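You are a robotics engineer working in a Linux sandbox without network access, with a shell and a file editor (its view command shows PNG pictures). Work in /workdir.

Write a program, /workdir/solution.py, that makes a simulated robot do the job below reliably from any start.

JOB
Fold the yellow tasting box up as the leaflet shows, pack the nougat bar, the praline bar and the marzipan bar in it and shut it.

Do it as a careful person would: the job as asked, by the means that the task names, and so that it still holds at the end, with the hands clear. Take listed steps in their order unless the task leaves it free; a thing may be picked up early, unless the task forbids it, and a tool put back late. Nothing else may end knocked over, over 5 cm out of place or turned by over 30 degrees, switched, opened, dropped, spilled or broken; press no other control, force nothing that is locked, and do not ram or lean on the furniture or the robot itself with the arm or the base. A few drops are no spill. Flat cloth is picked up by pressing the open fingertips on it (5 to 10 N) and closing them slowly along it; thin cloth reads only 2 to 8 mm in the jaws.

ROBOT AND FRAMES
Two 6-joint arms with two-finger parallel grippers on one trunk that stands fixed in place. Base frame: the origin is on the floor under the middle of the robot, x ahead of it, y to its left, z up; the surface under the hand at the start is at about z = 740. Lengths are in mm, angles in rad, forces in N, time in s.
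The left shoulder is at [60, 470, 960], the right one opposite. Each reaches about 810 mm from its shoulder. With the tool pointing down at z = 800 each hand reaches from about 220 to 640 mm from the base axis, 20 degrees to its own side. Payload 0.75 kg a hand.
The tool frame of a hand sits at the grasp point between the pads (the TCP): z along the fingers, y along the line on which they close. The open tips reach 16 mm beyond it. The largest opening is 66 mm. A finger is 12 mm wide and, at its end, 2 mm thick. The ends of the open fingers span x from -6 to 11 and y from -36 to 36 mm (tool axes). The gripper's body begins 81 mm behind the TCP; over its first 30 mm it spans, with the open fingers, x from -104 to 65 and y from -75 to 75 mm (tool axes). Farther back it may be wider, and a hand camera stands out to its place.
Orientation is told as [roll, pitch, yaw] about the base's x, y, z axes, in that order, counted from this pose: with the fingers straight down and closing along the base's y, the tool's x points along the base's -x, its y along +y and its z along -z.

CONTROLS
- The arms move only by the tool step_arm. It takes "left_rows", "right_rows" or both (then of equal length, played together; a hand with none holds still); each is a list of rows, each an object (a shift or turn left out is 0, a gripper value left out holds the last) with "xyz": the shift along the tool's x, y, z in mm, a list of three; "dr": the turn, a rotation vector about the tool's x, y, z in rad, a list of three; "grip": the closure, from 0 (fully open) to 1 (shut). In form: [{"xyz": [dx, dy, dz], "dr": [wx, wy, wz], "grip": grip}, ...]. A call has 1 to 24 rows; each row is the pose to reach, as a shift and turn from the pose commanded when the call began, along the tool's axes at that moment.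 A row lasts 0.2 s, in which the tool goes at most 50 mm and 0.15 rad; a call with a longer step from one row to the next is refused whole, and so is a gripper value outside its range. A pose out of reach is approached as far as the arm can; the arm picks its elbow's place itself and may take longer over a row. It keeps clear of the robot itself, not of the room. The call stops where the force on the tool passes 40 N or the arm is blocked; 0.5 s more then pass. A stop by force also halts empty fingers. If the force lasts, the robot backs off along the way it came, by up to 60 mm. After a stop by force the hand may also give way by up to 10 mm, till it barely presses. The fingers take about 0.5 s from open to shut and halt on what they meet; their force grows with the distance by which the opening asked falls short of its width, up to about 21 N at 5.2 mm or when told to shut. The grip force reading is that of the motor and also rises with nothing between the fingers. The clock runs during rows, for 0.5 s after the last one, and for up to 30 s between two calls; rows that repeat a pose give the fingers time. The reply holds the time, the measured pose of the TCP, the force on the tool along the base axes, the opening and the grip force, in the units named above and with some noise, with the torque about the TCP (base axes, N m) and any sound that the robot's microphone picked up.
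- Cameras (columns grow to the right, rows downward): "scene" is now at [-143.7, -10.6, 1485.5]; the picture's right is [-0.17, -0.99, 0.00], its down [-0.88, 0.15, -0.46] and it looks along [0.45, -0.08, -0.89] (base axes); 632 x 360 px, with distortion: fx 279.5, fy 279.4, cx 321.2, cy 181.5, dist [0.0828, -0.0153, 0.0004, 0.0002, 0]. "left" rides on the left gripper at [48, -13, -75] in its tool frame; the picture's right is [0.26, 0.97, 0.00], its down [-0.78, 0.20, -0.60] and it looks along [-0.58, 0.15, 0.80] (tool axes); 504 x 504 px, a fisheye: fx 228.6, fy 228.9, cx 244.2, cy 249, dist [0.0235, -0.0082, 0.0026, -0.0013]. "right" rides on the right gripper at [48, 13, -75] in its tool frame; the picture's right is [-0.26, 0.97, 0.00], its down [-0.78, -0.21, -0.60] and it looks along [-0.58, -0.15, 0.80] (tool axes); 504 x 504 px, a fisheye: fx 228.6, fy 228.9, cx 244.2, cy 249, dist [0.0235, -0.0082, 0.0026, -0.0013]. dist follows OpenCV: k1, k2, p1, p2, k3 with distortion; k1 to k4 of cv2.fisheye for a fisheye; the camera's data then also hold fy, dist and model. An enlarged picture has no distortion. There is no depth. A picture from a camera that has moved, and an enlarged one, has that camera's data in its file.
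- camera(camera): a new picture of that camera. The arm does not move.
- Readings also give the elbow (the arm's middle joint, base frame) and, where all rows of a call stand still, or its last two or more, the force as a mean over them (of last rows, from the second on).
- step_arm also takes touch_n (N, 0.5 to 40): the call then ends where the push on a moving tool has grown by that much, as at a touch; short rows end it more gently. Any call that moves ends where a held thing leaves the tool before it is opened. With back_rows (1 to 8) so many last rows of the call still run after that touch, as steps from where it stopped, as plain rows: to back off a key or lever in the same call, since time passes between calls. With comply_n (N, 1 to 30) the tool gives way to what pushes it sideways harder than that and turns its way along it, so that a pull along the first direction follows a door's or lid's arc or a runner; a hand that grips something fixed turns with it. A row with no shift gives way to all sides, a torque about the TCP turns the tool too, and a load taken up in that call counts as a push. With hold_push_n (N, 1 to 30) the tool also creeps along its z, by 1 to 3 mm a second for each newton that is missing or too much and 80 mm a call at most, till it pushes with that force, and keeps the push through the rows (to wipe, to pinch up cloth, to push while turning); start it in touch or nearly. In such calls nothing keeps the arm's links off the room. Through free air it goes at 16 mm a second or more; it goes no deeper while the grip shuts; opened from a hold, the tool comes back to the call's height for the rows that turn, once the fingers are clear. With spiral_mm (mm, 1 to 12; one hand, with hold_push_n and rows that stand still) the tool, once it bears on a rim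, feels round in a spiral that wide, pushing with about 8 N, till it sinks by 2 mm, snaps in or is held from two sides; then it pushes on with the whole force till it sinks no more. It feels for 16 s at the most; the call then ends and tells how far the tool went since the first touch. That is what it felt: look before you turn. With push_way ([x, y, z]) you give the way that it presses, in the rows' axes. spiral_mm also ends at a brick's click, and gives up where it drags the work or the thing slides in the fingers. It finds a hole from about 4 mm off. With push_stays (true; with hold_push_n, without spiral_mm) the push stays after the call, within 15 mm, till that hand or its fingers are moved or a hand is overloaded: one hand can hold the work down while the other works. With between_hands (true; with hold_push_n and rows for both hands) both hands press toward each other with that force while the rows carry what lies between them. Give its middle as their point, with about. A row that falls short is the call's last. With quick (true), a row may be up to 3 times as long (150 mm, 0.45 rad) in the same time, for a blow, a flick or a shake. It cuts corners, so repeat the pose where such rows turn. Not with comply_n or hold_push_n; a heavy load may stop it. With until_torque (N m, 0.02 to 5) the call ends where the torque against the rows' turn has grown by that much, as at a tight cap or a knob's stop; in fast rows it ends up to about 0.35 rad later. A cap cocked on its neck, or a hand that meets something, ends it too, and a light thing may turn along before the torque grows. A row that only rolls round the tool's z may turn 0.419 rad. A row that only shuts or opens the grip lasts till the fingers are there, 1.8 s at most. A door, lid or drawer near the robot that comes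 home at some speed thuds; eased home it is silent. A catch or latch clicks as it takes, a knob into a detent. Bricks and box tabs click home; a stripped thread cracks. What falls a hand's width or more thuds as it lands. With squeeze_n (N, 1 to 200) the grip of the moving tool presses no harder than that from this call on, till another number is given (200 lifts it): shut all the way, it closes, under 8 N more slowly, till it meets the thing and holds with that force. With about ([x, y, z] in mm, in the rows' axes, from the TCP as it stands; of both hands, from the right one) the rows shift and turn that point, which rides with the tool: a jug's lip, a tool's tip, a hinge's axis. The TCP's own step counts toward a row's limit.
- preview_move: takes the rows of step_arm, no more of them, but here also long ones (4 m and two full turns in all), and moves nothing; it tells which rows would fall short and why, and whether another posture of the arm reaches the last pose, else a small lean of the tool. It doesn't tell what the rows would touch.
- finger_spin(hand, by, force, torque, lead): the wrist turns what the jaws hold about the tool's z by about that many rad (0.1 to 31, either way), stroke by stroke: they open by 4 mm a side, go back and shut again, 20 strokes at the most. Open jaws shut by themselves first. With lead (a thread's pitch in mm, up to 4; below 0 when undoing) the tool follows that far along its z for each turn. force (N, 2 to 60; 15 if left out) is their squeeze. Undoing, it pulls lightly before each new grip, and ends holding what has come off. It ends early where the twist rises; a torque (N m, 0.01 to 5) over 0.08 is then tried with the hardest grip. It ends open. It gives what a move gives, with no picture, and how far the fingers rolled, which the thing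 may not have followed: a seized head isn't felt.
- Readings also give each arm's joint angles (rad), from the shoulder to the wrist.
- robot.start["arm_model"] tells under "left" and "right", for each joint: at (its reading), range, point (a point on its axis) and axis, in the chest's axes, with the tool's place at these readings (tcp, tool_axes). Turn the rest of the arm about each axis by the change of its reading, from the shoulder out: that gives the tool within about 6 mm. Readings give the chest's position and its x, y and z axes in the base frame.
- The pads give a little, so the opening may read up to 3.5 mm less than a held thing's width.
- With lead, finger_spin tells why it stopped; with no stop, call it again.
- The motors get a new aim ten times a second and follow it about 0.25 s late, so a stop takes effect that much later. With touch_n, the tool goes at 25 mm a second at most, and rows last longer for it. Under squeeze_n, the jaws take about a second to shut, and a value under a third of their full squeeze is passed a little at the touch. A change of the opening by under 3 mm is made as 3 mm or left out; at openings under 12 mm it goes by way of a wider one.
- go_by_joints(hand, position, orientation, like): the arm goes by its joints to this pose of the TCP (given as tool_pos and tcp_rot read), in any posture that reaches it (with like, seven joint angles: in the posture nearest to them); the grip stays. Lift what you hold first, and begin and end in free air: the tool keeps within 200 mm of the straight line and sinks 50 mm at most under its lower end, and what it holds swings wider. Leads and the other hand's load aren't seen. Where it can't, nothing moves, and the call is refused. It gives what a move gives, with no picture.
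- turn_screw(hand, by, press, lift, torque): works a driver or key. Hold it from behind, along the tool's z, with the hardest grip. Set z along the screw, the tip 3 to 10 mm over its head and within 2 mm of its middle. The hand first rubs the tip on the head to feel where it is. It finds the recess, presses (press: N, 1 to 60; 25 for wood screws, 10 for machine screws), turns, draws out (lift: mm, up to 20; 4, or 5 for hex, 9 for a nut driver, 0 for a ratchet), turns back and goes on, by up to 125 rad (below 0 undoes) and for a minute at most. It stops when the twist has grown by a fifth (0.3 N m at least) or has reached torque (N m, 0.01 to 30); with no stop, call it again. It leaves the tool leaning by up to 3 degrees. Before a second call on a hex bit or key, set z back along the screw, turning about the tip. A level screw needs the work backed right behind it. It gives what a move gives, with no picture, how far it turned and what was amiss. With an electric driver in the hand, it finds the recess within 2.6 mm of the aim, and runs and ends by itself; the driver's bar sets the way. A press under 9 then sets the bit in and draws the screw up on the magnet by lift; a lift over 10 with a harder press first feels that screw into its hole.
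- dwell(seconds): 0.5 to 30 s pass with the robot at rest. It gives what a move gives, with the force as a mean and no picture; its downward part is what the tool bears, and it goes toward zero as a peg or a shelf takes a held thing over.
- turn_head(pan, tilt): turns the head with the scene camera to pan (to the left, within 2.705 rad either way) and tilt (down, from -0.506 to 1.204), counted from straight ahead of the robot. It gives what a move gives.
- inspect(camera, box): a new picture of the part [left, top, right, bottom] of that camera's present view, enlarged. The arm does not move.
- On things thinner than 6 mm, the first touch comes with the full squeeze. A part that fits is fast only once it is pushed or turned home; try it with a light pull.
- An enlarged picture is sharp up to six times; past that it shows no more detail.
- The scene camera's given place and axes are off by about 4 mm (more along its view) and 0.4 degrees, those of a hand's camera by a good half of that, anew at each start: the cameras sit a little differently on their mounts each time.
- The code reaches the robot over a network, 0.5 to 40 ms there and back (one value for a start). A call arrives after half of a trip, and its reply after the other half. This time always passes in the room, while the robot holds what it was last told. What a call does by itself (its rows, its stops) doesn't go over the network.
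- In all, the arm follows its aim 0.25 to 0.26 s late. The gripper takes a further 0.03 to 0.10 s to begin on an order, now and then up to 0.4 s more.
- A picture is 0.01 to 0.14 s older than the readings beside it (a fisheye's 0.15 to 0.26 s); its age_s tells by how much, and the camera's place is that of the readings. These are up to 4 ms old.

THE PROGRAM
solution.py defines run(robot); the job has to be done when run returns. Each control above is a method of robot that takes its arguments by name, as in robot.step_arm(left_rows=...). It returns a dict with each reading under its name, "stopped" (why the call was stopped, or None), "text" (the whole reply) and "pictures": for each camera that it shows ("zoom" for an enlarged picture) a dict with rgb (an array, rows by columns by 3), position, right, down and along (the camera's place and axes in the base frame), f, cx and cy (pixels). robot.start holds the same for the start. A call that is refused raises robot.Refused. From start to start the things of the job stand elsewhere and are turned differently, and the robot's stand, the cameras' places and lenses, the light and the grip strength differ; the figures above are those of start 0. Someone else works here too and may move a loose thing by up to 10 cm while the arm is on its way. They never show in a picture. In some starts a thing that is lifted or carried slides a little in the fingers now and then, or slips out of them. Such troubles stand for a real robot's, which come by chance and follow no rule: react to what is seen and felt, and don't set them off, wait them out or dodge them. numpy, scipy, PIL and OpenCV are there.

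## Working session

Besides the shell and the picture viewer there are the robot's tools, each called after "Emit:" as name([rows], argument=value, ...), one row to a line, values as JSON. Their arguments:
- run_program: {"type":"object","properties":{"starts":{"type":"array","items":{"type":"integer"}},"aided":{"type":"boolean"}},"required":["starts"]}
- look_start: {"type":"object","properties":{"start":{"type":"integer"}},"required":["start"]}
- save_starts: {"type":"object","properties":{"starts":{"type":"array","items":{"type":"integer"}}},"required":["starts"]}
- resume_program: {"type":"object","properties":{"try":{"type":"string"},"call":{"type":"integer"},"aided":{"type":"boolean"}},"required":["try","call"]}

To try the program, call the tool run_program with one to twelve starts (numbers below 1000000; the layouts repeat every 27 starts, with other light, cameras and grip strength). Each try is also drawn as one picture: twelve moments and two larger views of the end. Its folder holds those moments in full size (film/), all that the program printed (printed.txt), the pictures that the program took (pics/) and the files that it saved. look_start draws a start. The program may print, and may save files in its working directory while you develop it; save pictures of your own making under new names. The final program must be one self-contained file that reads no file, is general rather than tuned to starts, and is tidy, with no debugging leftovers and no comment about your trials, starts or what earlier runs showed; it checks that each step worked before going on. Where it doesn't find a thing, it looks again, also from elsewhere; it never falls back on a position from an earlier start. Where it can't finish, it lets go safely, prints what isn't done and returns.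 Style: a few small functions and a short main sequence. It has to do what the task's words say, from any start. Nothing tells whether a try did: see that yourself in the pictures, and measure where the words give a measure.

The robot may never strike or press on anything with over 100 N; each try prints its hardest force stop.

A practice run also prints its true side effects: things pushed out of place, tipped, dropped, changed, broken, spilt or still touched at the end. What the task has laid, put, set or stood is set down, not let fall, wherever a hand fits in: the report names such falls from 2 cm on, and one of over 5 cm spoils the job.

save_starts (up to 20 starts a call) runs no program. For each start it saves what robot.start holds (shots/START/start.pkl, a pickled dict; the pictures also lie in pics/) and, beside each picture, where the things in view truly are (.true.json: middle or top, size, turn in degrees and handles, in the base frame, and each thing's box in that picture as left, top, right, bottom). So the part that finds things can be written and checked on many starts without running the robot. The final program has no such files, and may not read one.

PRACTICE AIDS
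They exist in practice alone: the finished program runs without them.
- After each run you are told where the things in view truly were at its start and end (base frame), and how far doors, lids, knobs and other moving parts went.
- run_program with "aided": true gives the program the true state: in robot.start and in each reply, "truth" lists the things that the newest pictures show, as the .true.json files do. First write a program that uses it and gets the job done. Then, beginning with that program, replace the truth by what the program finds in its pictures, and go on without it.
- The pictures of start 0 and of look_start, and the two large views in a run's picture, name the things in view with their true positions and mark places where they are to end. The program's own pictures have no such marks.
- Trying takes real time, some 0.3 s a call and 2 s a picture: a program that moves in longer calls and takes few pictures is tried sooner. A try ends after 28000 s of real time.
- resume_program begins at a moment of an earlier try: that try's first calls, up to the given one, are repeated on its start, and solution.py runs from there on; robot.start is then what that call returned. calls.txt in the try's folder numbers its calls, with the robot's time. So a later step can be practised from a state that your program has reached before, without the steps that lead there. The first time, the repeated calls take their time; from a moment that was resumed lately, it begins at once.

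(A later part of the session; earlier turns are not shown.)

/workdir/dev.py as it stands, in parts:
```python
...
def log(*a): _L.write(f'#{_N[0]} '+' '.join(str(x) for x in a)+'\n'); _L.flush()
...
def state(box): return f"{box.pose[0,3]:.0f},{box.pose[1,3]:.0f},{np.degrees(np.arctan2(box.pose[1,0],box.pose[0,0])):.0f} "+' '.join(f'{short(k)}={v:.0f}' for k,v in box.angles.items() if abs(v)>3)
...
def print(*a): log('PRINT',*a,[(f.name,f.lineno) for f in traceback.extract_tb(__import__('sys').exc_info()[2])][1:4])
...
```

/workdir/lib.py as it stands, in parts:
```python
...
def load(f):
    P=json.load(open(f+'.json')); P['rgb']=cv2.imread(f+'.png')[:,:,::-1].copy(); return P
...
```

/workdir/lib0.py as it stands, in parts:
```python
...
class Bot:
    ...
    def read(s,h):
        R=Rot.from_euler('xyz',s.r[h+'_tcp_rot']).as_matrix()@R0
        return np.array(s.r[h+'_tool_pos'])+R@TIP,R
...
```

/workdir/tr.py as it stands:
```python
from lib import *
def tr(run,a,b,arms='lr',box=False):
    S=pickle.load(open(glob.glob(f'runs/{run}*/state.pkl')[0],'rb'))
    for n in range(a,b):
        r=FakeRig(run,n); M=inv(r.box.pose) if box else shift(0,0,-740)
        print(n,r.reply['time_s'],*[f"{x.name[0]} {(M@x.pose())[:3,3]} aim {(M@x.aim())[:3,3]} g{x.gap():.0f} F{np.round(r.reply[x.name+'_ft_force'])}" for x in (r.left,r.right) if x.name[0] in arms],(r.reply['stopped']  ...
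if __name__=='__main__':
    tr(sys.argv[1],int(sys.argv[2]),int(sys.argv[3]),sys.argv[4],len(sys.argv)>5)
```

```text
truly, at the start (base frame, mm): yellow tasting box middle [389.0, 81.0, 741.0], turned 157.0 degrees; nougat bar middle [358.0, -293.0, 750.0], turned 175.0 degrees; yellow tasting box inside top [389.0, 79.0, 743.0], turned 157.0 degrees; praline bar middle [468.0, -255.0, 750.0], turned -18.0 degrees; marzipan bar middle [407.0, 327.0, 750.0], turned 24.0 degrees; yellow tasting box right front ear middle [329.0, 194.0, 741.0], turned to 0.0 degrees (shut 90.0, open 0.0); yellow tasting box wall top middle [429.0, 175.0, 741.0], turned to -0.0 degrees (shut 90.0, open 0.0); yellow tasting box front wall middle [420.0, 155.0, 741.0], turned to -0.0 degrees (shut 90.0, open 0.0); yellow tasting box inner wall middle [437.0, 195.0, 741.0], turned to 0.0 degrees (shut 90.0, open 0.0); yellow tasting box right side middle [297.0, 119.0, 741.0], turned to 0.0 degrees (shut 90.0, open 0.0); yellow tasting box left front ear middle [513.0, 116.0, 741.0], turned to 0.0 degrees (shut 90.0, open 0.0); yellow tasting box lid flap middle [302.0, -128.0, 741.0], turned to 0.0 degrees (shut 90.0, open 0.0); yellow tasting box left side middle [482.0, 42.0, 741.0], turned to 0.0 degrees (shut 90.0, open 0.0); yellow tasting box right back ear middle [266.0, 46.0, 741.0], turned to 0.0 degrees (shut 90.0, open 0.0); yellow tasting box back wall middle [358.0, 7.0, 741.0], turned to -0.0 degrees (shut 90.0, open 0.0); yellow tasting box lid middle [329.0, -63.0, 741.0], turned to -0.0 degrees (shut 90.0, open 0.0)
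truly, at the end (base frame, mm): yellow tasting box middle [430.0, 15.0, 741.0], turned -91.0 degrees; nougat bar middle [449.0, -387.0, 750.0], turned 150.0 degrees; yellow tasting box inside top [432.0, 15.0, 743.0], turned -91.0 degrees; praline bar middle [468.0, -255.0, 750.0], turned -18.0 degrees; marzipan bar middle [520.0, 343.0, 750.0], turned 29.0 degrees; yellow tasting box left side middle [432.0, 96.0, 760.0], turned to 89.7 degrees (shut 90.0, open 0.0); yellow tasting box right side middle [428.0, -67.0, 760.0], turned to 89.7 degrees (shut 90.0, open 0.0); yellow tasting box left back ear middle [492.0, 74.0, 760.0], turned to 83.9 degrees (shut 90.0, open 0.0); yellow tasting box wall top middle [372.0, 16.0, 778.0], turned to 93.3 degrees (shut 90.0, open 0.0)
truly, parts that move: yellow tasting box right front ear turns from 90 (shut) to 0 (open) degrees: 0 at the start, -3.3 to 151.3 on the way, 89.4 at the end; yellow tasting box wall top turns from 90 (shut) to 0 (open) degrees: -0 at the start, -0 to 95.2 on the way, 93.3 at the end; yellow tasting box front wall turns from 90 (shut) to 0 (open) degrees: -0 at the start, -0.1 to 92.8 on the way, 89.2 at the end; yellow tasting box inner wall turns from 90 (shut) to 0 (open) degrees: 0 at the start, 0 to 126.1 on the way, 85.6 at the end; yellow tasting box right side turns from 90 (shut) to 0 (open) degrees: 0 at the start, -0.1 to 135.7 on the way, 89.7 at the end; yellow tasting box left front ear turns from 90 (shut) to 0 (open) degrees: 0 at the start, -10 to 149.3 on the way, 89.5 at the end; yellow tasting box lid flap turns from 90 (shut) to 0 (open) degrees: 0 at the start, 0 to 0.2 on the way, 0.2 at the end; yellow tasting box left side turns from 90 (shut) to 0 (open) degrees: 0 at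 the start, -0.1 to 138.8 on the way, 89.7 at the end

start 164: the program ran to its end; ended at 949 s after 569 calls; force stops 0; side effects: none; picture: runs/122_start164/film.png
truly, at the start (base frame, mm): yellow tasting box middle [435.0, 21.0, 741.0], turned -26.0 degrees; nougat bar middle [412.0, -315.0, 750.0], turned -68.0 degrees; yellow tasting box inside top [436.0, 23.0, 743.0], turned -26.0 degrees; praline bar middle [576.0, -255.0, 750.0], turned 72.0 degrees; marzipan bar middle [358.0, 284.0, 750.0], turned -5.0 degrees; yellow tasting box left side middle [345.0, 65.0, 741.0], turned to 0.0 degrees (shut 90.0, open 0.0); yellow tasting box left back ear middle [380.0, 136.0, 741.0], turned to 0.0 degrees (shut 90.0, open 0.0); yellow tasting box left front ear middle [310.0, -8.0, 741.0], turned to 0.0 degrees (shut 90.0, open 0.0); yellow tasting box inner wall middle [381.0, -90.0, 741.0], turned to 0.0 degrees (shut 90.0, open 0.0); yellow tasting box back wall middle [470.0, 94.0, 741.0], turned to -0.0 degrees (shut 90.0, open 0.0); yellow tasting box left lid wing middle [423.0, 203.0, 741.0], turned to 0.0 degrees (shut 90.0, open 0.0); yellow tasting box wall top middle [391.0, -71.0, 741.0], turned to -0.0 degrees (shut 90.0, open 0.0); yellow tasting box front wall middle [400.0, -51.0, 741.0], turned to -0.0 degrees (shut 90.0, open 0.0); yellow tasting box right front ear middle [490.0, -95.0, 741.0], turned to -0.0 degrees (shut 90.0, open 0.0); yellow tasting box lid middle [503.0, 161.0, 741.0], turned to -0.0 degrees (shut 90.0, open 0.0); yellow tasting box right side middle [526.0, -22.0, 741.0], turned to 0.0 degrees (shut 90.0, open 0.0)
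truly, at the end (base frame, mm): yellow tasting box middle [380.0, -66.0, 741.0], turned 0.0 degrees; nougat bar middle [425.0, -65.0, 753.0], turned 0.0 degrees; yellow tasting box inside top [380.0, -64.0, 743.0], turned 0.0 degrees; praline bar middle [380.0, -59.0, 753.0], turned -177.0 degrees; marzipan bar middle [336.0, -67.0, 753.0], turned -180.0 degrees; yellow tasting box wall top middle [380.0, -125.0, 779.0], turned to 88.3 degrees (shut 90.0, open 0.0); yellow tasting box front wall middle [380.0, -128.0, 760.0], turned to 89.2 degrees (shut 90.0, open 0.0); yellow tasting box inner wall middle [380.0, -121.0, 761.0], turned to 90.6 degrees (shut 90.0, open 0.0); yellow tasting box lid flap middle [380.0, -116.0, 758.0], turned to 82.3 degrees (shut 90.0, open 0.0); yellow tasting box left side middle [298.0, -66.0, 760.0], turned to 89.8 degrees (shut 90.0, open 0.0); yellow tasting box left lid wing middle [303.0, -60.0, 762.0], turned to 90.6 degrees (shut 90.0, open 0.0); yellow tasting box lid middle [380.0, -59.0, 775.0], turned to 96.7 degrees (shut 90.0, open 0.0); yellow tasting box right side middle [462.0, -66.0, 760.0], turned to 89.8 degrees (shut 90.0, open 0.0)
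truly, parts that move: yellow tasting box left side turns from 90 (shut) to 0 (open) degrees: 0 at the start, -0.1 to 134.8 on the way, 89.8 at the end; yellow tasting box left back ear turns from 90 (shut) to 0 (open) degrees: 0 at the start, -1 to 146.7 on the way, 89.5 at the end; yellow tasting box left front ear turns from 90 (shut) to 0 (open) degrees: 0 at the start, -1.1 to 149.8 on the way, 89.4 at the end; yellow tasting box inner wall turns from 90 (shut) to 0 (open) degrees: 0 at the start, 0 to 124.9 on the way, 90.6 at the end; yellow tasting box back wall turns from 90 (shut) to 0 (open) degrees: -0 at the start, -0.4 to 90.7 on the way, 86.3 at the end; yellow tasting box left lid wing turns from 90 (shut) to 0 (open) degrees: 0 at the start, -0.1 to 156.2 on the way, 90.6 at the end; yellow tasting box wall top turns from 90 (shut) to 0 (open) degrees: -0 at the start, -0 to 90.3 on the way, 88.3 at the end; yellow tasting box front wall turns from 90 (shut) to 0 (open) degrees: -0 at the start, -0.1 to 91.9 on the way, 89.2 at the end

start 165: the program ran to its end; ended at 935 s after 568 calls; force stops 0; side effects: none; picture: runs/122_start165/film.png
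truly, at the start (base frame, mm): yellow tasting box middle [481.0, -64.0, 741.0], turned 8.0 degrees; nougat bar middle [436.0, -302.0, 750.0], turned -175.0 degrees; yellow tasting box inside top [481.0, -62.0, 743.0], turned 8.0 degrees; praline bar middle [579.0, -334.0, 750.0], turned 95.0 degrees; marzipan bar middle [396.0, 315.0, 750.0], turned -136.0 degrees; yellow tasting box left front ear middle [394.0, -158.0, 741.0], turned to 0.0 degrees (shut 90.0, open 0.0); yellow tasting box left side middle [382.0, -78.0, 741.0], turned to 0.0 degrees (shut 90.0, open 0.0); yellow tasting box inner wall middle [499.0, -186.0, 741.0], turned to 0.0 degrees (shut 90.0, open 0.0); yellow tasting box wall top middle [496.0, -165.0, 741.0], turned to -0.0 degrees (shut 90.0, open 0.0); yellow tasting box front wall middle [493.0, -143.0, 741.0], turned to -0.0 degrees (shut 90.0, open 0.0); yellow tasting box left back ear middle [371.0, 1.0, 741.0], turned to 0.0 degrees (shut 90.0, open 0.0); yellow tasting box left lid wing middle [369.0, 80.0, 741.0], turned to 0.0 degrees (shut 90.0, open 0.0); yellow tasting box right front ear middle [591.0, -129.0, 741.0], turned to 0.0 degrees (shut 90.0, open 0.0); yellow tasting box back wall middle [470.0, 16.0, 741.0], turned to -0.0 degrees (shut 90.0, open 0.0); yellow tasting box right side middle [580.0, -49.0, 741.0], turned to 0.0 degrees (shut 90.0, open 0.0); yellow tasting box lid middle [459.0, 90.0, 741.0], turned to -0.0 degrees (shut 90.0, open 0.0)
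truly, at the end (base frame, mm): yellow tasting box middle [384.0, -61.0, 741.0], turned 0.0 degrees; nougat bar middle [386.0, -57.0, 753.0], turned 0.0 degrees; yellow tasting box inside top [384.0, -59.0, 743.0], turned 0.0 degrees; praline bar middle [429.0, -58.0, 753.0], turned 179.0 degrees; marzipan bar middle [340.0, -62.0, 753.0], turned -1.0 degrees; yellow tasting box wall top middle [384.0, -119.0, 779.0], turned to 83.4 degrees (shut 90.0, open 0.0); yellow tasting box front wall middle [384.0, -123.0, 760.0], turned to 89.2 degrees (shut 90.0, open 0.0); yellow tasting box inner wall middle [384.0, -116.0, 761.0], turned to 95.5 degrees (shut 90.0, open 0.0); yellow tasting box lid flap middle [384.0, -111.0, 759.0], turned to 82.7 degrees (shut 90.0, open 0.0); yellow tasting box left side middle [302.0, -61.0, 760.0], turned to 89.7 degrees (shut 90.0, open 0.0); yellow tasting box left lid wing middle [308.0, -55.0, 762.0], turned to 94.7 degrees (shut 90.0, open 0.0); yellow tasting box lid middle [384.0, -54.0, 776.0], turned to 96.4 degrees (shut 90.0, open 0.0)
truly, parts that move: yellow tasting box left front ear turns from 90 (shut) to 0 (open) degrees: 0 at the start, -10.2 to 152 on the way, 89.4 at the end; yellow tasting box left side turns from 90 (shut) to 0 (open) degrees: 0 at the start, -0.1 to 138.9 on the way, 89.7 at the end; yellow tasting box inner wall turns from 90 (shut) to 0 (open) degrees: 0 at the start, 0 to 127.9 on the way, 95.5 at the end; yellow tasting box wall top turns from 90 (shut) to 0 (open) degrees: -0 at the start, -0 to 85.2 on the way, 83.4 at the end; yellow tasting box front wall turns from 90 (shut) to 0 (open) degrees: -0 at the start, -0 to 91.3 on the way, 89.2 at the end; yellow tasting box left back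 ear turns from 90 (shut) to 0 (open) degrees: 0 at the start, -10.2 to 146.9 on the way, 89.7 at the end; yellow tasting box left lid wing turns from 90 (shut) to 0 (open) degrees: 0 at the start, 0 to 162.7 on the way, 94.7 at the end; yellow tasting box right front ear turns from 90 (shut) to 0 (open) degrees: 0 at the start, -10.4 to 151.9 on the way, 89.4 at the end

start 166: the program ran to its end; ended at 977 s after 598 calls; force stops 0; side effects: none; picture: runs/122_start166/film.png
truly, at the start (base frame, mm): yellow tasting box middle [478.0, -55.0, 741.0], turned 7.0 degrees; nougat bar middle [370.0, -277.0, 750.0], turned 1.0 degrees; yellow tasting box inside top [478.0, -53.0, 743.0], turned 7.0 degrees; praline bar middle [571.0, -272.0, 750.0], turned -176.0 degrees; marzipan bar middle [487.0, 314.0, 750.0], turned -165.0 degrees; yellow tasting box left front ear middle [389.0, -147.0, 741.0], turned to 0.0 degrees (shut 90.0, open 0.0); yellow tasting box inner wall middle [493.0, -177.0, 741.0], turned to 0.0 degrees (shut 90.0, open 0.0); yellow tasting box wall top middle [490.0, -156.0, 741.0], turned to -0.0 degrees (shut 90.0, open 0.0); yellow tasting box front wall middle [488.0, -134.0, 741.0], turned to -0.0 degrees (shut 90.0, open 0.0); yellow tasting box left side middle [378.0, -67.0, 741.0], turned to 0.0 degrees (shut 90.0, open 0.0); yellow tasting box left lid wing middle [369.0, 91.0, 741.0], turned to 0.0 degrees (shut 90.0, open 0.0); yellow tasting box right front ear middle [587.0, -123.0, 741.0], turned to -0.0 degrees (shut 90.0, open 0.0); yellow tasting box left back ear middle [369.0, 12.0, 741.0], turned to 0.0 degrees (shut 90.0, open 0.0); yellow tasting box lid middle [459.0, 99.0, 741.0],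 turned to -0.0 degrees (shut 90.0, open 0.0); yellow tasting box lid flap middle [450.0, 169.0, 741.0], turned to 0.0 degrees (shut 90.0, open 0.0); yellow tasting box right side middle [577.0, -42.0, 741.0], turned to 0.0 degrees (shut 90.0, open 0.0)
truly, at the end (base frame, mm): yellow tasting box middle [374.0, -52.0, 741.0], turned 3.0 degrees; nougat bar middle [421.0, -50.0, 753.0], turned 4.0 degrees; yellow tasting box inside top [374.0, -50.0, 743.0], turned 3.0 degrees; praline bar middle [377.0, -56.0, 753.0], turned 1.0 degrees; marzipan bar middle [330.0, -52.0, 753.0], turned 4.0 degrees; yellow tasting box wall top middle [378.0, -110.0, 779.0], turned to 88.4 degrees (shut 90.0, open 0.0); yellow tasting box front wall middle [378.0, -114.0, 760.0], turned to 89.2 degrees (shut 90.0, open 0.0); yellow tasting box inner wall middle [377.0, -106.0, 761.0], turned to 90.5 degrees (shut 90.0, open 0.0); yellow tasting box lid flap middle [377.0, -102.0, 758.0], turned to 82.4 degrees (shut 90.0, open 0.0); yellow tasting box left side middle [293.0, -57.0, 760.0], turned to 89.8 degrees (shut 90.0, open 0.0); yellow tasting box left lid wing middle [298.0, -51.0, 762.0], turned to 93.3 degrees (shut 90.0, open 0.0); yellow tasting box lid middle [374.0, -44.0, 775.0], turned to 96.7 degrees (shut 90.0, open 0.0); yellow tasting box right side middle [455.0, -47.0, 760.0], turned to 89.8 degrees (shut 90.0, open 0.0); yellow tasting box right lid wing middle [451.0, -41.0, 762.0], turned to 89.9 degrees (shut 90.0, open 0.0)
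truly, parts that move: yellow tasting box left front ear turns from 90 (shut) to 0 (open) degrees: 0 at the start, -1.6 to 147.6 on the way, 89.4 at the end; yellow tasting box inner wall turns from 90 (shut) to 0 (open) degrees: 0 at the start, 0 to 125 on the way, 90.5 at the end; yellow tasting box wall top turns from 90 (shut) to 0 (open) degrees: -0 at the start, -0 to 90.4 on the way, 88.4 at the end; yellow tasting box front wall turns from 90 (shut) to 0 (open) degrees: -0 at the start, -0 to 92.6 on the way, 89.2 at the end; yellow tasting box left side turns from 90 (shut) to 0 (open) degrees: 0 at the start, -0.1 to 135 on the way, 89.8 at the end; yellow tasting box left lid wing turns from 90 (shut) to 0 (open) degrees: 0 at the start, -0.1 to 161.4 on the way, 93.3 at the end; yellow tasting box right front ear turns from 90 (shut) to 0 (open) degrees: -0 at the start, -5.4 to 147.6 on the way, 89.4 at the end; yellow tasting box left back ear turns from 90 (shut) to 0 (open) degrees: 0 at the start, -1.5 to 148.9 on the way, 89.5 at the end

start 167: the program ran to its end; ended at 956 s after 577 calls; force stops 0; side effects: none; picture: runs/122_start167/film.png
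truly, at the start (base frame, mm): yellow tasting box middle [354.0, -98.0, 741.0], turned 24.0 degrees; nougat bar middle [424.0, -410.0, 750.0], turned -77.0 degrees; yellow tasting box inside top [354.0, -97.0, 743.0], turned 24.0 degrees; praline bar middle [564.0, -250.0, 750.0], turned 142.0 degrees; marzipan bar middle [345.0, 330.0, 750.0], turned -23.0 degrees; yellow tasting box inner wall middle [405.0, -211.0, 741.0], turned to 0.0 degrees (shut 90.0, open 0.0); yellow tasting box left front ear middle [296.0, -213.0, 741.0], turned to 0.0 degrees (shut 90.0, open 0.0); yellow tasting box wall top middle [396.0, -192.0, 741.0], turned to -0.0 degrees (shut 90.0, open 0.0); yellow tasting box front wall middle [387.0, -172.0, 741.0], turned to -0.0 degrees (shut 90.0, open 0.0); yellow tasting box right lid wing middle [372.0, 83.0, 741.0], turned to 0.0 degrees (shut 90.0, open 0.0); yellow tasting box lid middle [291.0, 43.0, 741.0], turned to -0.0 degrees (shut 90.0, open 0.0); yellow tasting box lid flap middle [262.0, 108.0, 741.0], turned to 0.0 degrees (shut 90.0, open 0.0); yellow tasting box left side middle [263.0, -139.0, 741.0], turned to 0.0 degrees (shut 90.0, open 0.0); yellow tasting box right back ear middle [413.0, 15.0, 741.0], turned to 0.0 degrees (shut 90.0, open 0.0); yellow tasting box back wall middle [321.0, -25.0, 741.0], turned to -0.0 degrees (shut 90.0, open 0.0); yellow tasting box right front ear middle [479.0, -131.0, 741.0], turned to -0.0 degrees (shut 90.0, open 0.0)
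truly, at the end (base frame, mm): yellow tasting box middle [379.0, -55.0, 741.0], turned 2.0 degrees; nougat bar middle [422.0, -55.0, 753.0], turned 1.0 degrees; yellow tasting box inside top [379.0, -53.0, 743.0], turned 2.0 degrees; praline bar middle [379.0, -58.0, 753.0], turned -178.0 degrees; marzipan bar middle [334.0, -55.0, 753.0], turned 1.0 degrees; yellow tasting box wall top middle [381.0, -114.0, 779.0], turned to 88.4 degrees (shut 90.0, open 0.0); yellow tasting box front wall middle [381.0, -117.0, 760.0], turned to 89.1 degrees (shut 90.0, open 0.0); yellow tasting box inner wall middle [381.0, -110.0, 761.0], turned to 90.5 degrees (shut 90.0, open 0.0); yellow tasting box lid flap middle [381.0, -105.0, 758.0], turned to 82.4 degrees (shut 90.0, open 0.0); yellow tasting box left side middle [298.0, -57.0, 760.0], turned to 89.8 degrees (shut 90.0, open 0.0); yellow tasting box left lid wing middle [303.0, -52.0, 762.0], turned to 95.1 degrees (shut 90.0, open 0.0); yellow tasting box lid middle [379.0, -48.0, 775.0], turned to 96.7 degrees (shut 90.0, open 0.0)
truly, parts that move: yellow tasting box inner wall turns from 90 (shut) to 0 (open) degrees: 0 at the start, 0 to 131.1 on the way, 90.5 at the end; yellow tasting box left front ear turns from 90 (shut) to 0 (open) degrees: 0 at the start, -7.7 to 150.6 on the way, 89.4 at the end; yellow tasting box wall top turns from 90 (shut) to 0 (open) degrees: -0 at the start, -0 to 90.2 on the way, 88.4 at the end; yellow tasting box front wall turns from 90 (shut) to 0 (open) degrees: -0 at the start, -0.1 to 92.2 on the way, 89.1 at the end; yellow tasting box right lid wing turns from 90 (shut) to 0 (open) degrees: 0 at the start, 0 to 159.4 on the way, 93.1 at the end; yellow tasting box lid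 turns from 90 (shut) to 0 (open) degrees: -0 at the start, -0.1 to 96.7 on the way, 96.7 at the end; yellow tasting box lid flap turns from 90 (shut) to 0 (open) degrees: 0 at the start, 0 to 104 on the way, 82.4 at the end; yellow tasting box left side turns from 90 (shut) to 0 (open) degrees: 0 at the start, -0.1 to 137.8 on the way, 89.8 at the end

start 168: the program ran to its end; ended at 1057 s after 691 calls; force stops 2, the hardest at 53 N; side effects: none; picture: runs/122_start168/film.png
truly, at the start (base frame, mm): yellow tasting box middle [438.0, -33.0, 741.0], turned 10.0 degrees; nougat bar middle [528.0, -225.0, 750.0], turned 128.0 degrees; yellow tasting box inside top [438.0, -31.0, 743.0], turned 10.0 degrees; praline bar middle [471.0, -372.0, 750.0], turned -108.0 degrees; marzipan bar middle [472.0, 383.0, 750.0], turned 103.0 degrees; yellow tasting box left lid wing middle [322.0, 107.0, 741.0], turned to 0.0 degrees (shut 90.0, open 0.0); yellow tasting box left back ear middle [326.0, 29.0, 741.0], turned to 0.0 degrees (shut 90.0, open 0.0); yellow tasting box lid middle [412.0, 120.0, 741.0], turned to -0.0 degrees (shut 90.0, open 0.0); yellow tasting box back wall middle [424.0, 46.0, 741.0], turned to -0.0 degrees (shut 90.0, open 0.0); yellow tasting box left side middle [339.0, -50.0, 741.0], turned to 0.0 degrees (shut 90.0, open 0.0); yellow tasting box lid flap middle [400.0, 190.0, 741.0], turned to 0.0 degrees (shut 90.0, open 0.0); yellow tasting box right lid wing middle [500.0, 138.0, 741.0], turned to 0.0 degrees (shut 90.0, open 0.0); yellow tasting box right back ear middle [523.0, 63.0, 741.0], turned to 0.0 degrees (shut 90.0, open 0.0); yellow tasting box left front ear middle [353.0, -129.0, 741.0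], turned to 0.0 degrees (shut 90.0, open 0.0); yellow tasting box right side middle [537.0, -16.0, 741.0], turned to 0.0 degrees (shut 90.0, open 0.0); yellow tasting box front wall middle [452.0, -112.0, 741.0], turned to -0.0 degrees (shut 90.0, open 0.0)
truly, at the end (base frame, mm): yellow tasting box middle [375.0, -75.0, 741.0], turned -92.0 degrees; nougat bar middle [376.0, -77.0, 753.0], turned 88.0 degrees; yellow tasting box inside top [377.0, -75.0, 743.0], turned -92.0 degrees; praline bar middle [371.0, -136.0, 753.0], turned -92.0 degrees; marzipan bar middle [472.0, 383.0, 750.0], turned 103.0 degrees; yellow tasting box right side middle [373.0, -156.0, 760.0], turned to 90.8 degrees (shut 90.0, open 0.0); yellow tasting box right lid wing middle [506.0, -155.0, 806.0], turned to 94.4 degrees (shut 90.0, open 0.0); yellow tasting box right back ear middle [433.0, -137.0, 760.0], turned to 85.1 degrees (shut 90.0, open 0.0); yellow tasting box wall top middle [317.0, -73.0, 779.0], turned to 81.0 degrees (shut 90.0, open 0.0); yellow tasting box inner wall middle [321.0, -73.0, 761.0], turned to 97.7 degrees (shut 90.0, open 0.0); yellow tasting box front wall middle [313.0, -73.0, 760.0], turned to 89.2 degrees (shut 90.0, open 0.0); yellow tasting box back wall middle [453.0, -77.0, 751.0], turned to 31.9 degrees (shut 90.0, open 0.0); yellow tasting box lid middle [514.0, -79.0, 794.0], turned to 3.6 degrees (shut 90.0, open 0.0); yellow tasting box lid flap middle [560.0, -81.0, 841.0], turned to 53.8 degrees (shut 90.0, open 0.0)
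truly, parts that move: yellow tasting box left lid wing turns from 90 (shut) to 0 (open) degrees: 0 at the start, -0.1 to 152.8 on the way, 89.7 at the end; yellow tasting box left back ear turns from 90 (shut) to 0 (open) degrees: 0 at the start, -1.2 to 145.3 on the way, 82 at the end; yellow tasting box lid turns from 90 (shut) to 0 (open) degrees: -0 at the start, -0.1 to 15.2 on the way, 3.6 at the end; yellow tasting box back wall turns from 90 (shut) to 0 (open) degrees: -0 at the start, -0.2 to 85.3 on the way, 31.9 at the end; yellow tasting box left side turns from 90 (shut) to 0 (open) degrees: 0 at the start, -0.1 to 134.8 on the way, 88.8 at the end; yellow tasting box lid flap turns from 90 (shut) to 0 (open) degrees: 0 at the start, 0 to 95 on the way, 53.8 at the end; yellow tasting box right lid wing turns from 90 (shut) to 0 (open) degrees: 0 at the start, 0 to 161.3 on the way, 94.4 at the end; yellow tasting box right back ear turns from 90 (shut) to 0 (open) degrees: 0 at the start, -8.8 to 147.1 on the way, 85.1 at the end

start 169: the program ran to its end; ended at 1052 s after 636 calls; force stops 0; side effects: none; picture: runs/122_start169/film.png
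truly, at the start (base frame, mm): yellow tasting box middle [479.0, 103.0, 741.0], turned 15.0 degrees; nougat bar middle [546.0, -268.0, 750.0], turned -113.0 degrees; yellow tasting box inside top [478.0, 105.0, 743.0], turned 15.0 degrees; praline bar middle [638.0, -196.0, 750.0], turned 121.0 degrees; marzipan bar middle [323.0, -6.0, 750.0], turned 88.0 degrees; yellow tasting box left back ear middle [361.0, 153.0, 741.0], turned to 0.0 degrees (shut 90.0, open 0.0); yellow tasting box left lid wing middle [350.0, 231.0, 741.0], turned to 0.0 degrees (shut 90.0, open 0.0); yellow tasting box left side middle [382.0, 77.0, 741.0], turned to 0.0 degrees (shut 90.0, open 0.0); yellow tasting box back wall middle [457.0, 180.0, 741.0], turned to -0.0 degrees (shut 90.0, open 0.0); yellow tasting box lid middle [437.0, 253.0, 741.0], turned to -0.0 degrees (shut 90.0, open 0.0); yellow tasting box left front ear middle [404.0, -1.0, 741.0], turned to 0.0 degrees (shut 90.0, open 0.0); yellow tasting box lid flap middle [419.0, 321.0, 741.0], turned to 0.0 degrees (shut 90.0, open 0.0); yellow tasting box front wall middle [500.0, 26.0, 741.0], turned to -0.0 degrees (shut 90.0, open 0.0); yellow tasting box wall top middle [506.0, 5.0, 741.0], turned to -0.0 degrees (shut 90.0, open 0.0); yellow tasting box right back ear middle [554.0, 206.0, 741.0], turned to 0.0 degrees (shut 90.0, open 0.0); yellow tasting box right lid wing middle [524.0, 279.0, 741.0], turned to 0.0 degrees (shut 90.0, open 0.0)
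truly, at the end (base frame, mm): yellow tasting box middle [377.0, -63.0, 741.0], turned 2.0 degrees; nougat bar middle [422.0, -58.0, 753.0], turned 3.0 degrees; yellow tasting box inside top [377.0, -61.0, 743.0], turned 2.0 degrees; praline bar middle [379.0, -62.0, 753.0], turned -177.0 degrees; marzipan bar middle [332.0, -61.0, 753.0], turned -178.0 degrees; yellow tasting box wall top middle [380.0, -122.0, 779.0], turned to 88.1 degrees (shut 90.0, open 0.0); yellow tasting box front wall middle [380.0, -125.0, 760.0], turned to 89.2 degrees (shut 90.0, open 0.0); yellow tasting box inner wall middle [379.0, -118.0, 761.0], turned to 90.8 degrees (shut 90.0, open 0.0); yellow tasting box lid flap middle [379.0, -113.0, 759.0], turned to 82.8 degrees (shut 90.0, open 0.0); yellow tasting box left side middle [296.0, -66.0, 760.0], turned to 89.8 degrees (shut 90.0, open 0.0); yellow tasting box left lid wing middle [300.0, -61.0, 762.0], turned to 91.9 degrees (shut 90.0, open 0.0); yellow tasting box lid middle [377.0, -56.0, 776.0], turned to 96.3 degrees (shut 90.0, open 0.0); class paper cup middle [303.0, 783.0, 788.0], turned -45.0 degrees
truly, parts that move: yellow tasting box left back ear turns from 90 (shut) to 0 (open) degrees: 0 at the start, -4.1 to 149.4 on the way, 89.2 at the end; yellow tasting box left lid wing turns from 90 (shut) to 0 (open) degrees: 0 at the start, -0.1 to 158.2 on the way, 91.9 at the end; yellow tasting box left side turns from 90 (shut) to 0 (open) degrees: 0 at the start, -0.2 to 136.2 on the way, 89.8 at the end; yellow tasting box back wall turns from 90 (shut) to 0 (open) degrees: -0 at the start, -0.3 to 90.7 on the way, 86.2 at the end; yellow tasting box lid turns from 90 (shut) to 0 (open) degrees: -0 at the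 start, -0.2 to 96.3 on the way, 96.3 at the end; yellow tasting box left front ear turns from 90 (shut) to 0 (open) degrees: 0 at the start, -4.1 to 152.6 on the way, 89.4 at the end; yellow tasting box lid flap turns from 90 (shut) to 0 (open) degrees: 0 at the start, 0 to 109.8 on the way, 82.8 at the end; yellow tasting box front wall turns from 90 (shut) to 0 (open) degrees: -0 at the start, -0.1 to 90.8 on the way, 89.2 at the end

start 170: the program ran to its end; ended at 1054 s after 661 calls; force stops 1, the hardest at 40 N; side effects: none; picture: runs/122_start170/film.png
truly, at the start (base frame, mm): yellow tasting box middle [484.0, 77.0, 741.0], turned -33.0 degrees; nougat bar middle [575.0, -227.0, 750.0], turned -35.0 degrees; yellow tasting box inside top [485.0, 78.0, 743.0], turned -33.0 degrees; praline bar middle [377.0, -240.0, 750.0], turned -175.0 degrees; marzipan bar middle [394.0, 272.0, 750.0], turned 78.0 degrees; yellow tasting box left side middle [400.0, 132.0, 741.0], turned to 0.0 degrees (shut 90.0, open 0.0); yellow tasting box left front ear middle [356.0, 64.0, 741.0], turned to 0.0 degrees (shut 90.0, open 0.0); yellow tasting box left back ear middle [444.0, 198.0, 741.0], turned to 0.0 degrees (shut 90.0, open 0.0); yellow tasting box inner wall middle [417.0, -27.0, 741.0], turned to 0.0 degrees (shut 90.0, open 0.0); yellow tasting box wall top middle [428.0, -9.0, 741.0], turned to -0.0 degrees (shut 90.0, open 0.0); yellow tasting box front wall middle [440.0, 10.0, 741.0], turned to -0.0 degrees (shut 90.0, open 0.0); yellow tasting box back wall middle [528.0, 144.0, 741.0], turned to -0.0 degrees (shut 90.0, open 0.0); yellow tasting box left lid wing middle [494.0, 259.0, 741.0], turned to 0.0 degrees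 (shut 90.0, open 0.0); yellow tasting box right front ear middle [524.0, -45.0, 741.0], turned to -0.0 degrees (shut 90.0, open 0.0); yellow tasting box lid middle [569.0, 207.0, 741.0], turned to -0.0 degrees (shut 90.0, open 0.0); yellow tasting box right side middle [568.0, 22.0, 741.0], turned to 0.0 degrees (shut 90.0, open 0.0)
truly, at the end (base frame, mm): yellow tasting box middle [380.0, -54.0, 741.0], turned 4.0 degrees; nougat bar middle [422.0, -49.0, 753.0], turned 6.0 degrees; yellow tasting box inside top [380.0, -52.0, 743.0], turned 4.0 degrees; praline bar middle [376.0, -57.0, 752.0], turned 6.0 degrees; marzipan bar middle [331.0, -59.0, 753.0], turned -176.0 degrees; yellow tasting box wall top middle [385.0, -112.0, 779.0], turned to 84.4 degrees (shut 90.0, open 0.0); yellow tasting box front wall middle [385.0, -115.0, 760.0], turned to 89.2 degrees (shut 90.0, open 0.0); yellow tasting box inner wall middle [385.0, -108.0, 761.0], turned to 94.4 degrees (shut 90.0, open 0.0); yellow tasting box lid flap middle [384.0, -103.0, 759.0], turned to 82.7 degrees (shut 90.0, open 0.0); yellow tasting box left side middle [299.0, -60.0, 760.0], turned to 89.7 degrees (shut 90.0, open 0.0); yellow tasting box left lid wing middle [304.0, -54.0, 762.0], turned to 92.1 degrees (shut 90.0, open 0.0); yellow tasting box lid middle [380.0, -46.0, 776.0], turned to 96.4 degrees (shut 90.0, open 0.0)
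truly, parts that move: yellow tasting box left side turns from 90 (shut) to 0 (open) degrees: 0 at the start, -0.1 to 144.9 on the way, 89.7 at the end; yellow tasting box left front ear turns from 90 (shut) to 0 (open) degrees: 0 at the start, -25.6 to 150.3 on the way, 89.4 at the end; yellow tasting box left back ear turns from 90 (shut) to 0 (open) degrees: 0 at the start, -25.6 to 152.8 on the way, 89.8 at the end; yellow tasting box inner wall turns from 90 (shut) to 0 (open) degrees: 0 at the start, 0 to 130.3 on the way, 94.4 at the end; yellow tasting box wall top turns from 90 (shut) to 0 (open) degrees: -0 at the start, -0 to 84.5 on the way, 84.4 at the end; yellow tasting box front wall turns from 90 (shut) to 0 (open) degrees: -0 at the start, -0 to 90.8 on the way, 89.2 at the end; yellow tasting box back wall turns from 90 (shut) to 0 (open) degrees: -0 at the start, -0.1 to 91 on the way, 86.3 at the end; yellow tasting box left lid wing turns from 90 (shut) to 0 (open) degrees: 0 at the start, -0.1 to 158.8 on the way, 92.1 at the end

start 171: the program ran to its end; ended at 919 s after 557 calls; force stops 0; side effects: none; picture: runs/122_start171/film.png
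truly, at the start (base frame, mm): yellow tasting box middle [389.0, -120.0, 741.0], turned -88.0 degrees; nougat bar middle [434.0, -333.0, 750.0], turned 38.0 degrees; yellow tasting box inside top [391.0, -120.0, 743.0], turned -88.0 degrees; praline bar middle [618.0, -309.0, 750.0], turned 114.0 degrees; marzipan bar middle [544.0, 343.0, 750.0], turned -80.0 degrees; yellow tasting box left side middle [386.0, -20.0, 741.0], turned to 0.0 degrees (shut 90.0, open 0.0); yellow tasting box left front ear middle [305.0, -23.0, 741.0], turned to 0.0 degrees (shut 90.0, open 0.0); yellow tasting box left back ear middle [465.0, -17.0, 741.0], turned to 0.0 degrees (shut 90.0, open 0.0); yellow tasting box right side middle [393.0, -220.0, 741.0], turned to 0.0 degrees (shut 90.0, open 0.0); yellow tasting box right front ear middle [312.0, -222.0, 741.0], turned to 0.0 degrees (shut 90.0, open 0.0); yellow tasting box right back ear middle [472.0, -217.0, 741.0], turned to 0.0 degrees (shut 90.0, open 0.0); yellow tasting box front wall middle [309.0, -123.0, 741.0], turned to -0.0 degrees (shut 90.0, open 0.0); yellow tasting box wall top middle [287.0, -123.0, 741.0], turned to -0.0 degrees (shut 90.0, open 0.0); yellow tasting box inner wall middle [266.0, -124.0, 741.0], turned to -0.0 degrees (shut 90.0, open 0.0); yellow tasting box left lid wing middle [544.0, -24.0, 741.0], turned to 0.0 degrees (shut 90.0, open 0.0); yellow tasting box back wall middle [470.0, -117.0, 741.0], turned to -0.0 degrees (shut 90.0, open 0.0)
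truly, at the end (base frame, mm): yellow tasting box middle [379.0, -60.0, 741.0], turned 4.0 degrees; nougat bar middle [423.0, -51.0, 753.0], turned -173.0 degrees; yellow tasting box inside top [378.0, -58.0, 743.0], turned 4.0 degrees; praline bar middle [379.0, -54.0, 753.0], turned -175.0 degrees; marzipan bar middle [333.0, -60.0, 753.0], turned 4.0 degrees; yellow tasting box wall top middle [383.0, -119.0, 779.0], turned to 89.2 degrees (shut 90.0, open 0.0); yellow tasting box front wall middle [383.0, -122.0, 760.0], turned to 89.1 degrees (shut 90.0, open 0.0); yellow tasting box inner wall middle [383.0, -115.0, 760.0], turned to 89.7 degrees (shut 90.0, open 0.0); yellow tasting box lid flap middle [382.0, -110.0, 758.0], turned to 82.1 degrees (shut 90.0, open 0.0); yellow tasting box left side middle [297.0, -66.0, 760.0], turned to 89.8 degrees (shut 90.0, open 0.0); yellow tasting box left lid wing middle [302.0, -60.0, 762.0], turned to 93.2 degrees (shut 90.0, open 0.0); yellow tasting box lid middle [378.0, -53.0, 775.0], turned to 96.9 degrees (shut 90.0, open 0.0); yellow tasting box right side middle [460.0, -54.0, 760.0], turned to 89.8 degrees (shut 90.0, open 0.0)
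truly, parts that move: yellow tasting box left side turns from 90 (shut) to 0 (open) degrees: 0 at the start, -0.1 to 137 on the way, 89.8 at the end; yellow tasting box left front ear turns from 90 (shut) to 0 (open) degrees: 0 at the start, -5.9 to 145.9 on the way, 89.4 at the end; yellow tasting box left back ear turns from 90 (shut) to 0 (open) degrees: 0 at the start, -5.9 to 152.2 on the way, 89.5 at the end; yellow tasting box right side turns from 90 (shut) to 0 (open) degrees: 0 at the start, -0.1 to 136.7 on the way, 89.8 at the end; yellow tasting box right front ear turns from 90 (shut) to 0 (open) degrees: 0 at the start, -5.5 to 152.1 on the way, 89.4 at the end; yellow tasting box right back ear turns from 90 (shut) to 0 (open) degrees: 0 at the start, -5.5 to 149.2 on the way, 89.5 at the end; yellow tasting box front wall turns from 90 (shut) to 0 (open) degrees: -0 at the start, -0.5 to 90.8 on the way, 89.1 at the end; yellow tasting box wall top turns from 90 (shut) to 0 (open) degrees: -0 at the start, -0 to 91 on the way, 89.2 at the end
```

```bash
cd /workdir; cp -r src src_122; grep -E "PRINT|EXC" runs/122_*/log.txt | cut -c15-170 | sed 's/log.txt://'; for s in 162 163; do sed -n '/ lock_front$/,$p' runs/122_start$s/log.txt | grep -vE "^#[0-9]+    f " | cut -c1-130 | head -14; done
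```

```text
148/#525 PRINT put_in: the bar is not in the hand [('put_in', 1407), ('lift_over', 1391), ('carry', 1325)]
162/#320 PRINT lock_front: the tabs have not clicked [('lock_front', 1195), ('require', 26)]
162/#391 PRINT lock_front: the tabs have not clicked [('lock_front', 1195), ('require', 26)]
162/#476 PRINT lock_front: the tabs have not clicked [('lock_front', 1195), ('require', 26)]
162/#558 PRINT lock_front: the tabs have not clicked [('lock_front', 1195), ('require', 26)]
162/#567 EXC [('experiment', 1770), ('steps', 1713), ('fold_front', 1528), ('persist', 1478)] Trouble('lock_front has failed four times')
163/#345 PRINT lock_front: the tabs have not clicked [('lock_front', 1195), ('require', 26)]
163/#415 PRINT lock_front: the tabs have not clicked [('lock_front', 1195), ('require', 26)]
163/#498 PRINT lock_front: the tabs have not clicked [('lock_front', 1195), ('require', 26)]
163/#583 PRINT lock_front: the tabs have not clicked [('lock_front', 1195), ('require', 26)]
163/#592 EXC [('experiment', 1770), ('steps', 1713), ('fold_front', 1528), ('persist', 1478)] Trouble('lock_front has failed four times')
168/#517 PRINT put_in: a move fell short: stopped in row 1 (right hand): the force on the tool passed its limit at 53 N (the readings are from after
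168/#539 PRINT put_in: a move fell short: stopped in row 1 (right hand): the force on the tool passed its limit at 46 N (the readings are from after
168/#567 PRINT put_in: the box is not as it was [('put_in', 1407), ('lift_over', 1386), ('look', 1689)]
168/#594 PRINT put_in: the praline bar has been moved [('put_in', 1405), ('pick', 1355), ('come_over', 1334)]
168/#623 PRINT put_in: the box is not as it was [('put_in', 1407), ('lift_over', 1386), ('look', 1689)]
168/#651 PRINT put_in: the praline bar has been moved [('put_in', 1405), ('pick', 1355), ('come_over', 1334)]
168/#677 PRINT put_in: the box is not as it was [('put_in', 1407), ('lift_over', 1386), ('look', 1689)]
168/#691 EXC [('experiment', 1770), ('steps', 1713), ('fill', 1556), ('make_room', 1504), ('set_out', 1465), ('attempt', 1698)] AssertionError('too 
170/#313 PRINT lock_front: a move fell short: stopped in row 1 (left hand): the force on the tool passed its limit at 40 N (the readings are from af
#253 lock_front
#255  look l [0,0,0] 95% 432,7,-86 d(-1,-3,-1) IW=51/41
#257   held (-25, 25) [-27,24,3]
#259  look r [-2,1,0] 96% 433,7,-87 d(-1,-2,-0)
#275  look l [0,2,-3] 96% 431,9,-88 tilt1 d(1,-4,1) RFE=90 WT=59/70 IW=120/110 FW=91 LFE=90 RS=87 LS=87
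#291  look l [0,-1,1] 94% 431,11,-87 d(0,-5,-0) WT=62/70 IW=117/110
#307  look l [0,0,1] 91% 431,12,-87 d(0,-6,-0)
#320 TXT heard: click, click
#320 PRINT lock_front: the tabs have not clicked [('lock_front', 1195), ('require', 26)]
#330  survey 79% 431,18,-85 d(-1,-3,-1)
#330 lock_front
#332  look l [-1,0,1] 79% 79% 80% 78% 79% 431,18,-85 d(-0,-4,-0) WT=88/69 IW=91/108
#334   held (-25, 25) [-26,24,4]
#336  look r [1,-2,0] 89% 432,18,-85 d(-1,-2,-1) IW=91/125 WT=88/66
#275 lock_front
#277  look l [1,0,0] 96% 439,3,-87 d(-2,-1,0)
#279   held (-25, 25) [-26,23,5]
#281  look r [1,0,0] 98% 440,3,-87 d(-4,-1,-1)
#297  look l [-4,0,-5] 93% 438,5,-88 d(-2,-2,1) RFE=90 WT=59/70 IW=120/110 FW=91 LFE=90 RS=87 LS=87
#314  look l [0,-2,0] 93% 436,9,-87 d(-1,-4,-0) WT=63/70 IW=117/110
#331  look l [1,-1,0] 89% 434,11,-87 d(-1,-4,0)
#345 TXT heard: click, click
#345 PRINT lock_front: the tabs have not clicked [('lock_front', 1195), ('require', 26)]
#355  survey 91% 433,18,-86 d(1,-1,0) WT=87/70
#355 lock_front
#357  look l [2,3,0] 86% 433,18,-86 d(-0,-3,1) WT=87/69 IW=92/109
#359   held (-25, 25) [-27,24,2]
#361  look r [2,-3,0] 92% 433,20,-86 d(-2,-3,-1) IW=92/126 WT=87/67
```

```bash
cd /workdir && cat > t51.py <<'E'
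from lib import *
for d in sorted(sum([glob.glob(f'runs/{r}*') for r in sys.argv[1:]],[])):
    L=open(d+'/log.txt').read().split('\n'); S=pickle.load(open(d+'/state.pkl','rb'))
    i=[k for k,l in enumerate(L) if l.endswith(' lock_front')]
    if not i: continue
    a=[int(l.split()[0][1:]) for l in L[i[0]+3:] if ' look l' in l][0]
    c=[(int(l.split()[0][1:]),l.count('click')) for l in L[i[0]:] if 'click' in l and 'TXT' in l]
    b=c[0][0] if c else a+50
    print(d[5:8],d[-3:],'clicks',[(n-a,k) for n,k in c],'gap',*[f"{S[n][2]['right_finger_gap']:.1f}" for n in (a,b-1,b)],'|',*[f"{S[n][2]['right_finger_gap']:.1f}/{S[n][2]['left_ft_force'][2]:.0f}" for n in range(a+1,min(b+1,a+14))] if b-a>14 else '')
E
python3 t51.py 121 122; python3 tr.py 122_start162 317 322 lr b | cut -c1-200
```

```text
121 135 clicks [(5, 2)] gap 8.3 9.0 9.0 |
121 136 clicks [(6, 2)] gap 8.2 9.0 9.4 |
121 137 clicks [(5, 2)] gap 8.3 9.2 9.2 |
121 138 clicks [(7, 2)] gap 8.1 8.7 9.2 |
121 139 clicks [(5, 2)] gap 8.1 9.1 9.1 |
121 140 clicks [(5, 2)] gap 8.0 9.0 9.2 |
121 141 clicks [(8, 2)] gap 8.2 9.1 9.2 |
121 142 clicks [(4, 2)] gap 7.9 8.8 9.2 |
121 143 clicks [(13, 2)] gap 8.2 8.2 9.4 |
121 144 clicks [(5, 2)] gap 8.0 9.1 9.1 |
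121 145 clicks [(5, 2)] gap 8.1 9.3 9.0 |
121 146 clicks [(7, 2)] gap 8.1 8.9 9.2 |
122 147 clicks [(5, 2)] gap 7.9 9.2 9.2 |
122 148 clicks [(10, 2)] gap 8.1 8.3 9.2 |
122 162 clicks [(45, 2)] gap 8.1 8.2 66.0 | 8.1/8 8.1/7 8.1/20 8.1/21 8.1/23 8.1/24 8.1/-4 8.1/-4 8.2/24 8.2/26 8.2/28 8.2/30 8.2/-7
122 163 clicks [(48, 2)] gap 8.1 8.4 65.6 | 8.1/8 8.1/4 8.1/5 8.1/16 8.1/16 8.1/20 8.1/20 8.1/-1 8.1/0 8.1/20 8.1/22 8.4/28 8.4/29
122 164 clicks [(5, 2)] gap 8.0 9.1 9.1 |
122 165 clicks [(7, 2)] gap 8.0 9.2 9.0 |
122 166 clicks [(5, 2)] gap 8.2 9.2 9.2 |
122 167 clicks [(5, 2)] gap 8.1 9.2 9.2 |
122 168 clicks [(6, 2)] gap 8.2 8.6 8.8 |
122 169 clicks [(4, 2)] gap 7.9 8.8 9.2 |
122 170 clicks [(24, 2)] gap 65.5 9.2 9.2 | 65.5/9 65.5/22 39.6/25 39.6/25 42.6/25 42.3/24 42.3/25 42.3/24 42.3/24 42.6/26 42.8/25 43.0/25 36.8/24
122 171 clicks [(4, 2)] gap 8.0 8.8 9.2 |
317 507.1 l [-43.2 -44.3  40.2] aim [-40. -44.  42.] g0 F[  1. -13.  24.] r [ 40.2 -60.9  16.3] aim [ 46.6 -56.2  13. ] g8 F[-1.  6.  6.] 
318 508.1 l [-43.6 -44.6  40. ] aim [-40. -44.  42.] g0 F[  2. -15.  27.] r [ 39.9 -61.2  16.3] aim [ 46.6 -56.2  13. ] g8 F[-0.  6.  6.] 
319 509.2 l [-43.7 -44.5  40. ] aim [-40. -44.  42.] g0 F[  3. -14.  28.] r [ 39.8 -61.2  16.3] aim [ 46.6 -56.2  13. ] g8 F[-0.  6.  5.] 
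320 510.7 l [-47.3 -42.2  37.4] aim [-40. -44.  42.] g0 F[  4. -12.  25.] r [ 48.9 -60.7   7.6] aim [ 46.6 -56.2  13. ] g66 F[1. 1. 3.] 
321 511.8 l [-47.3 -43.1  38.5] aim [-47.3 -42.2  37.4] g0 F[-0.  1. -6.] r [ 48.9 -60.7   7.6] aim [ 46.6 -56.2  13. ] g66 F[2. 1. 2.] 
```

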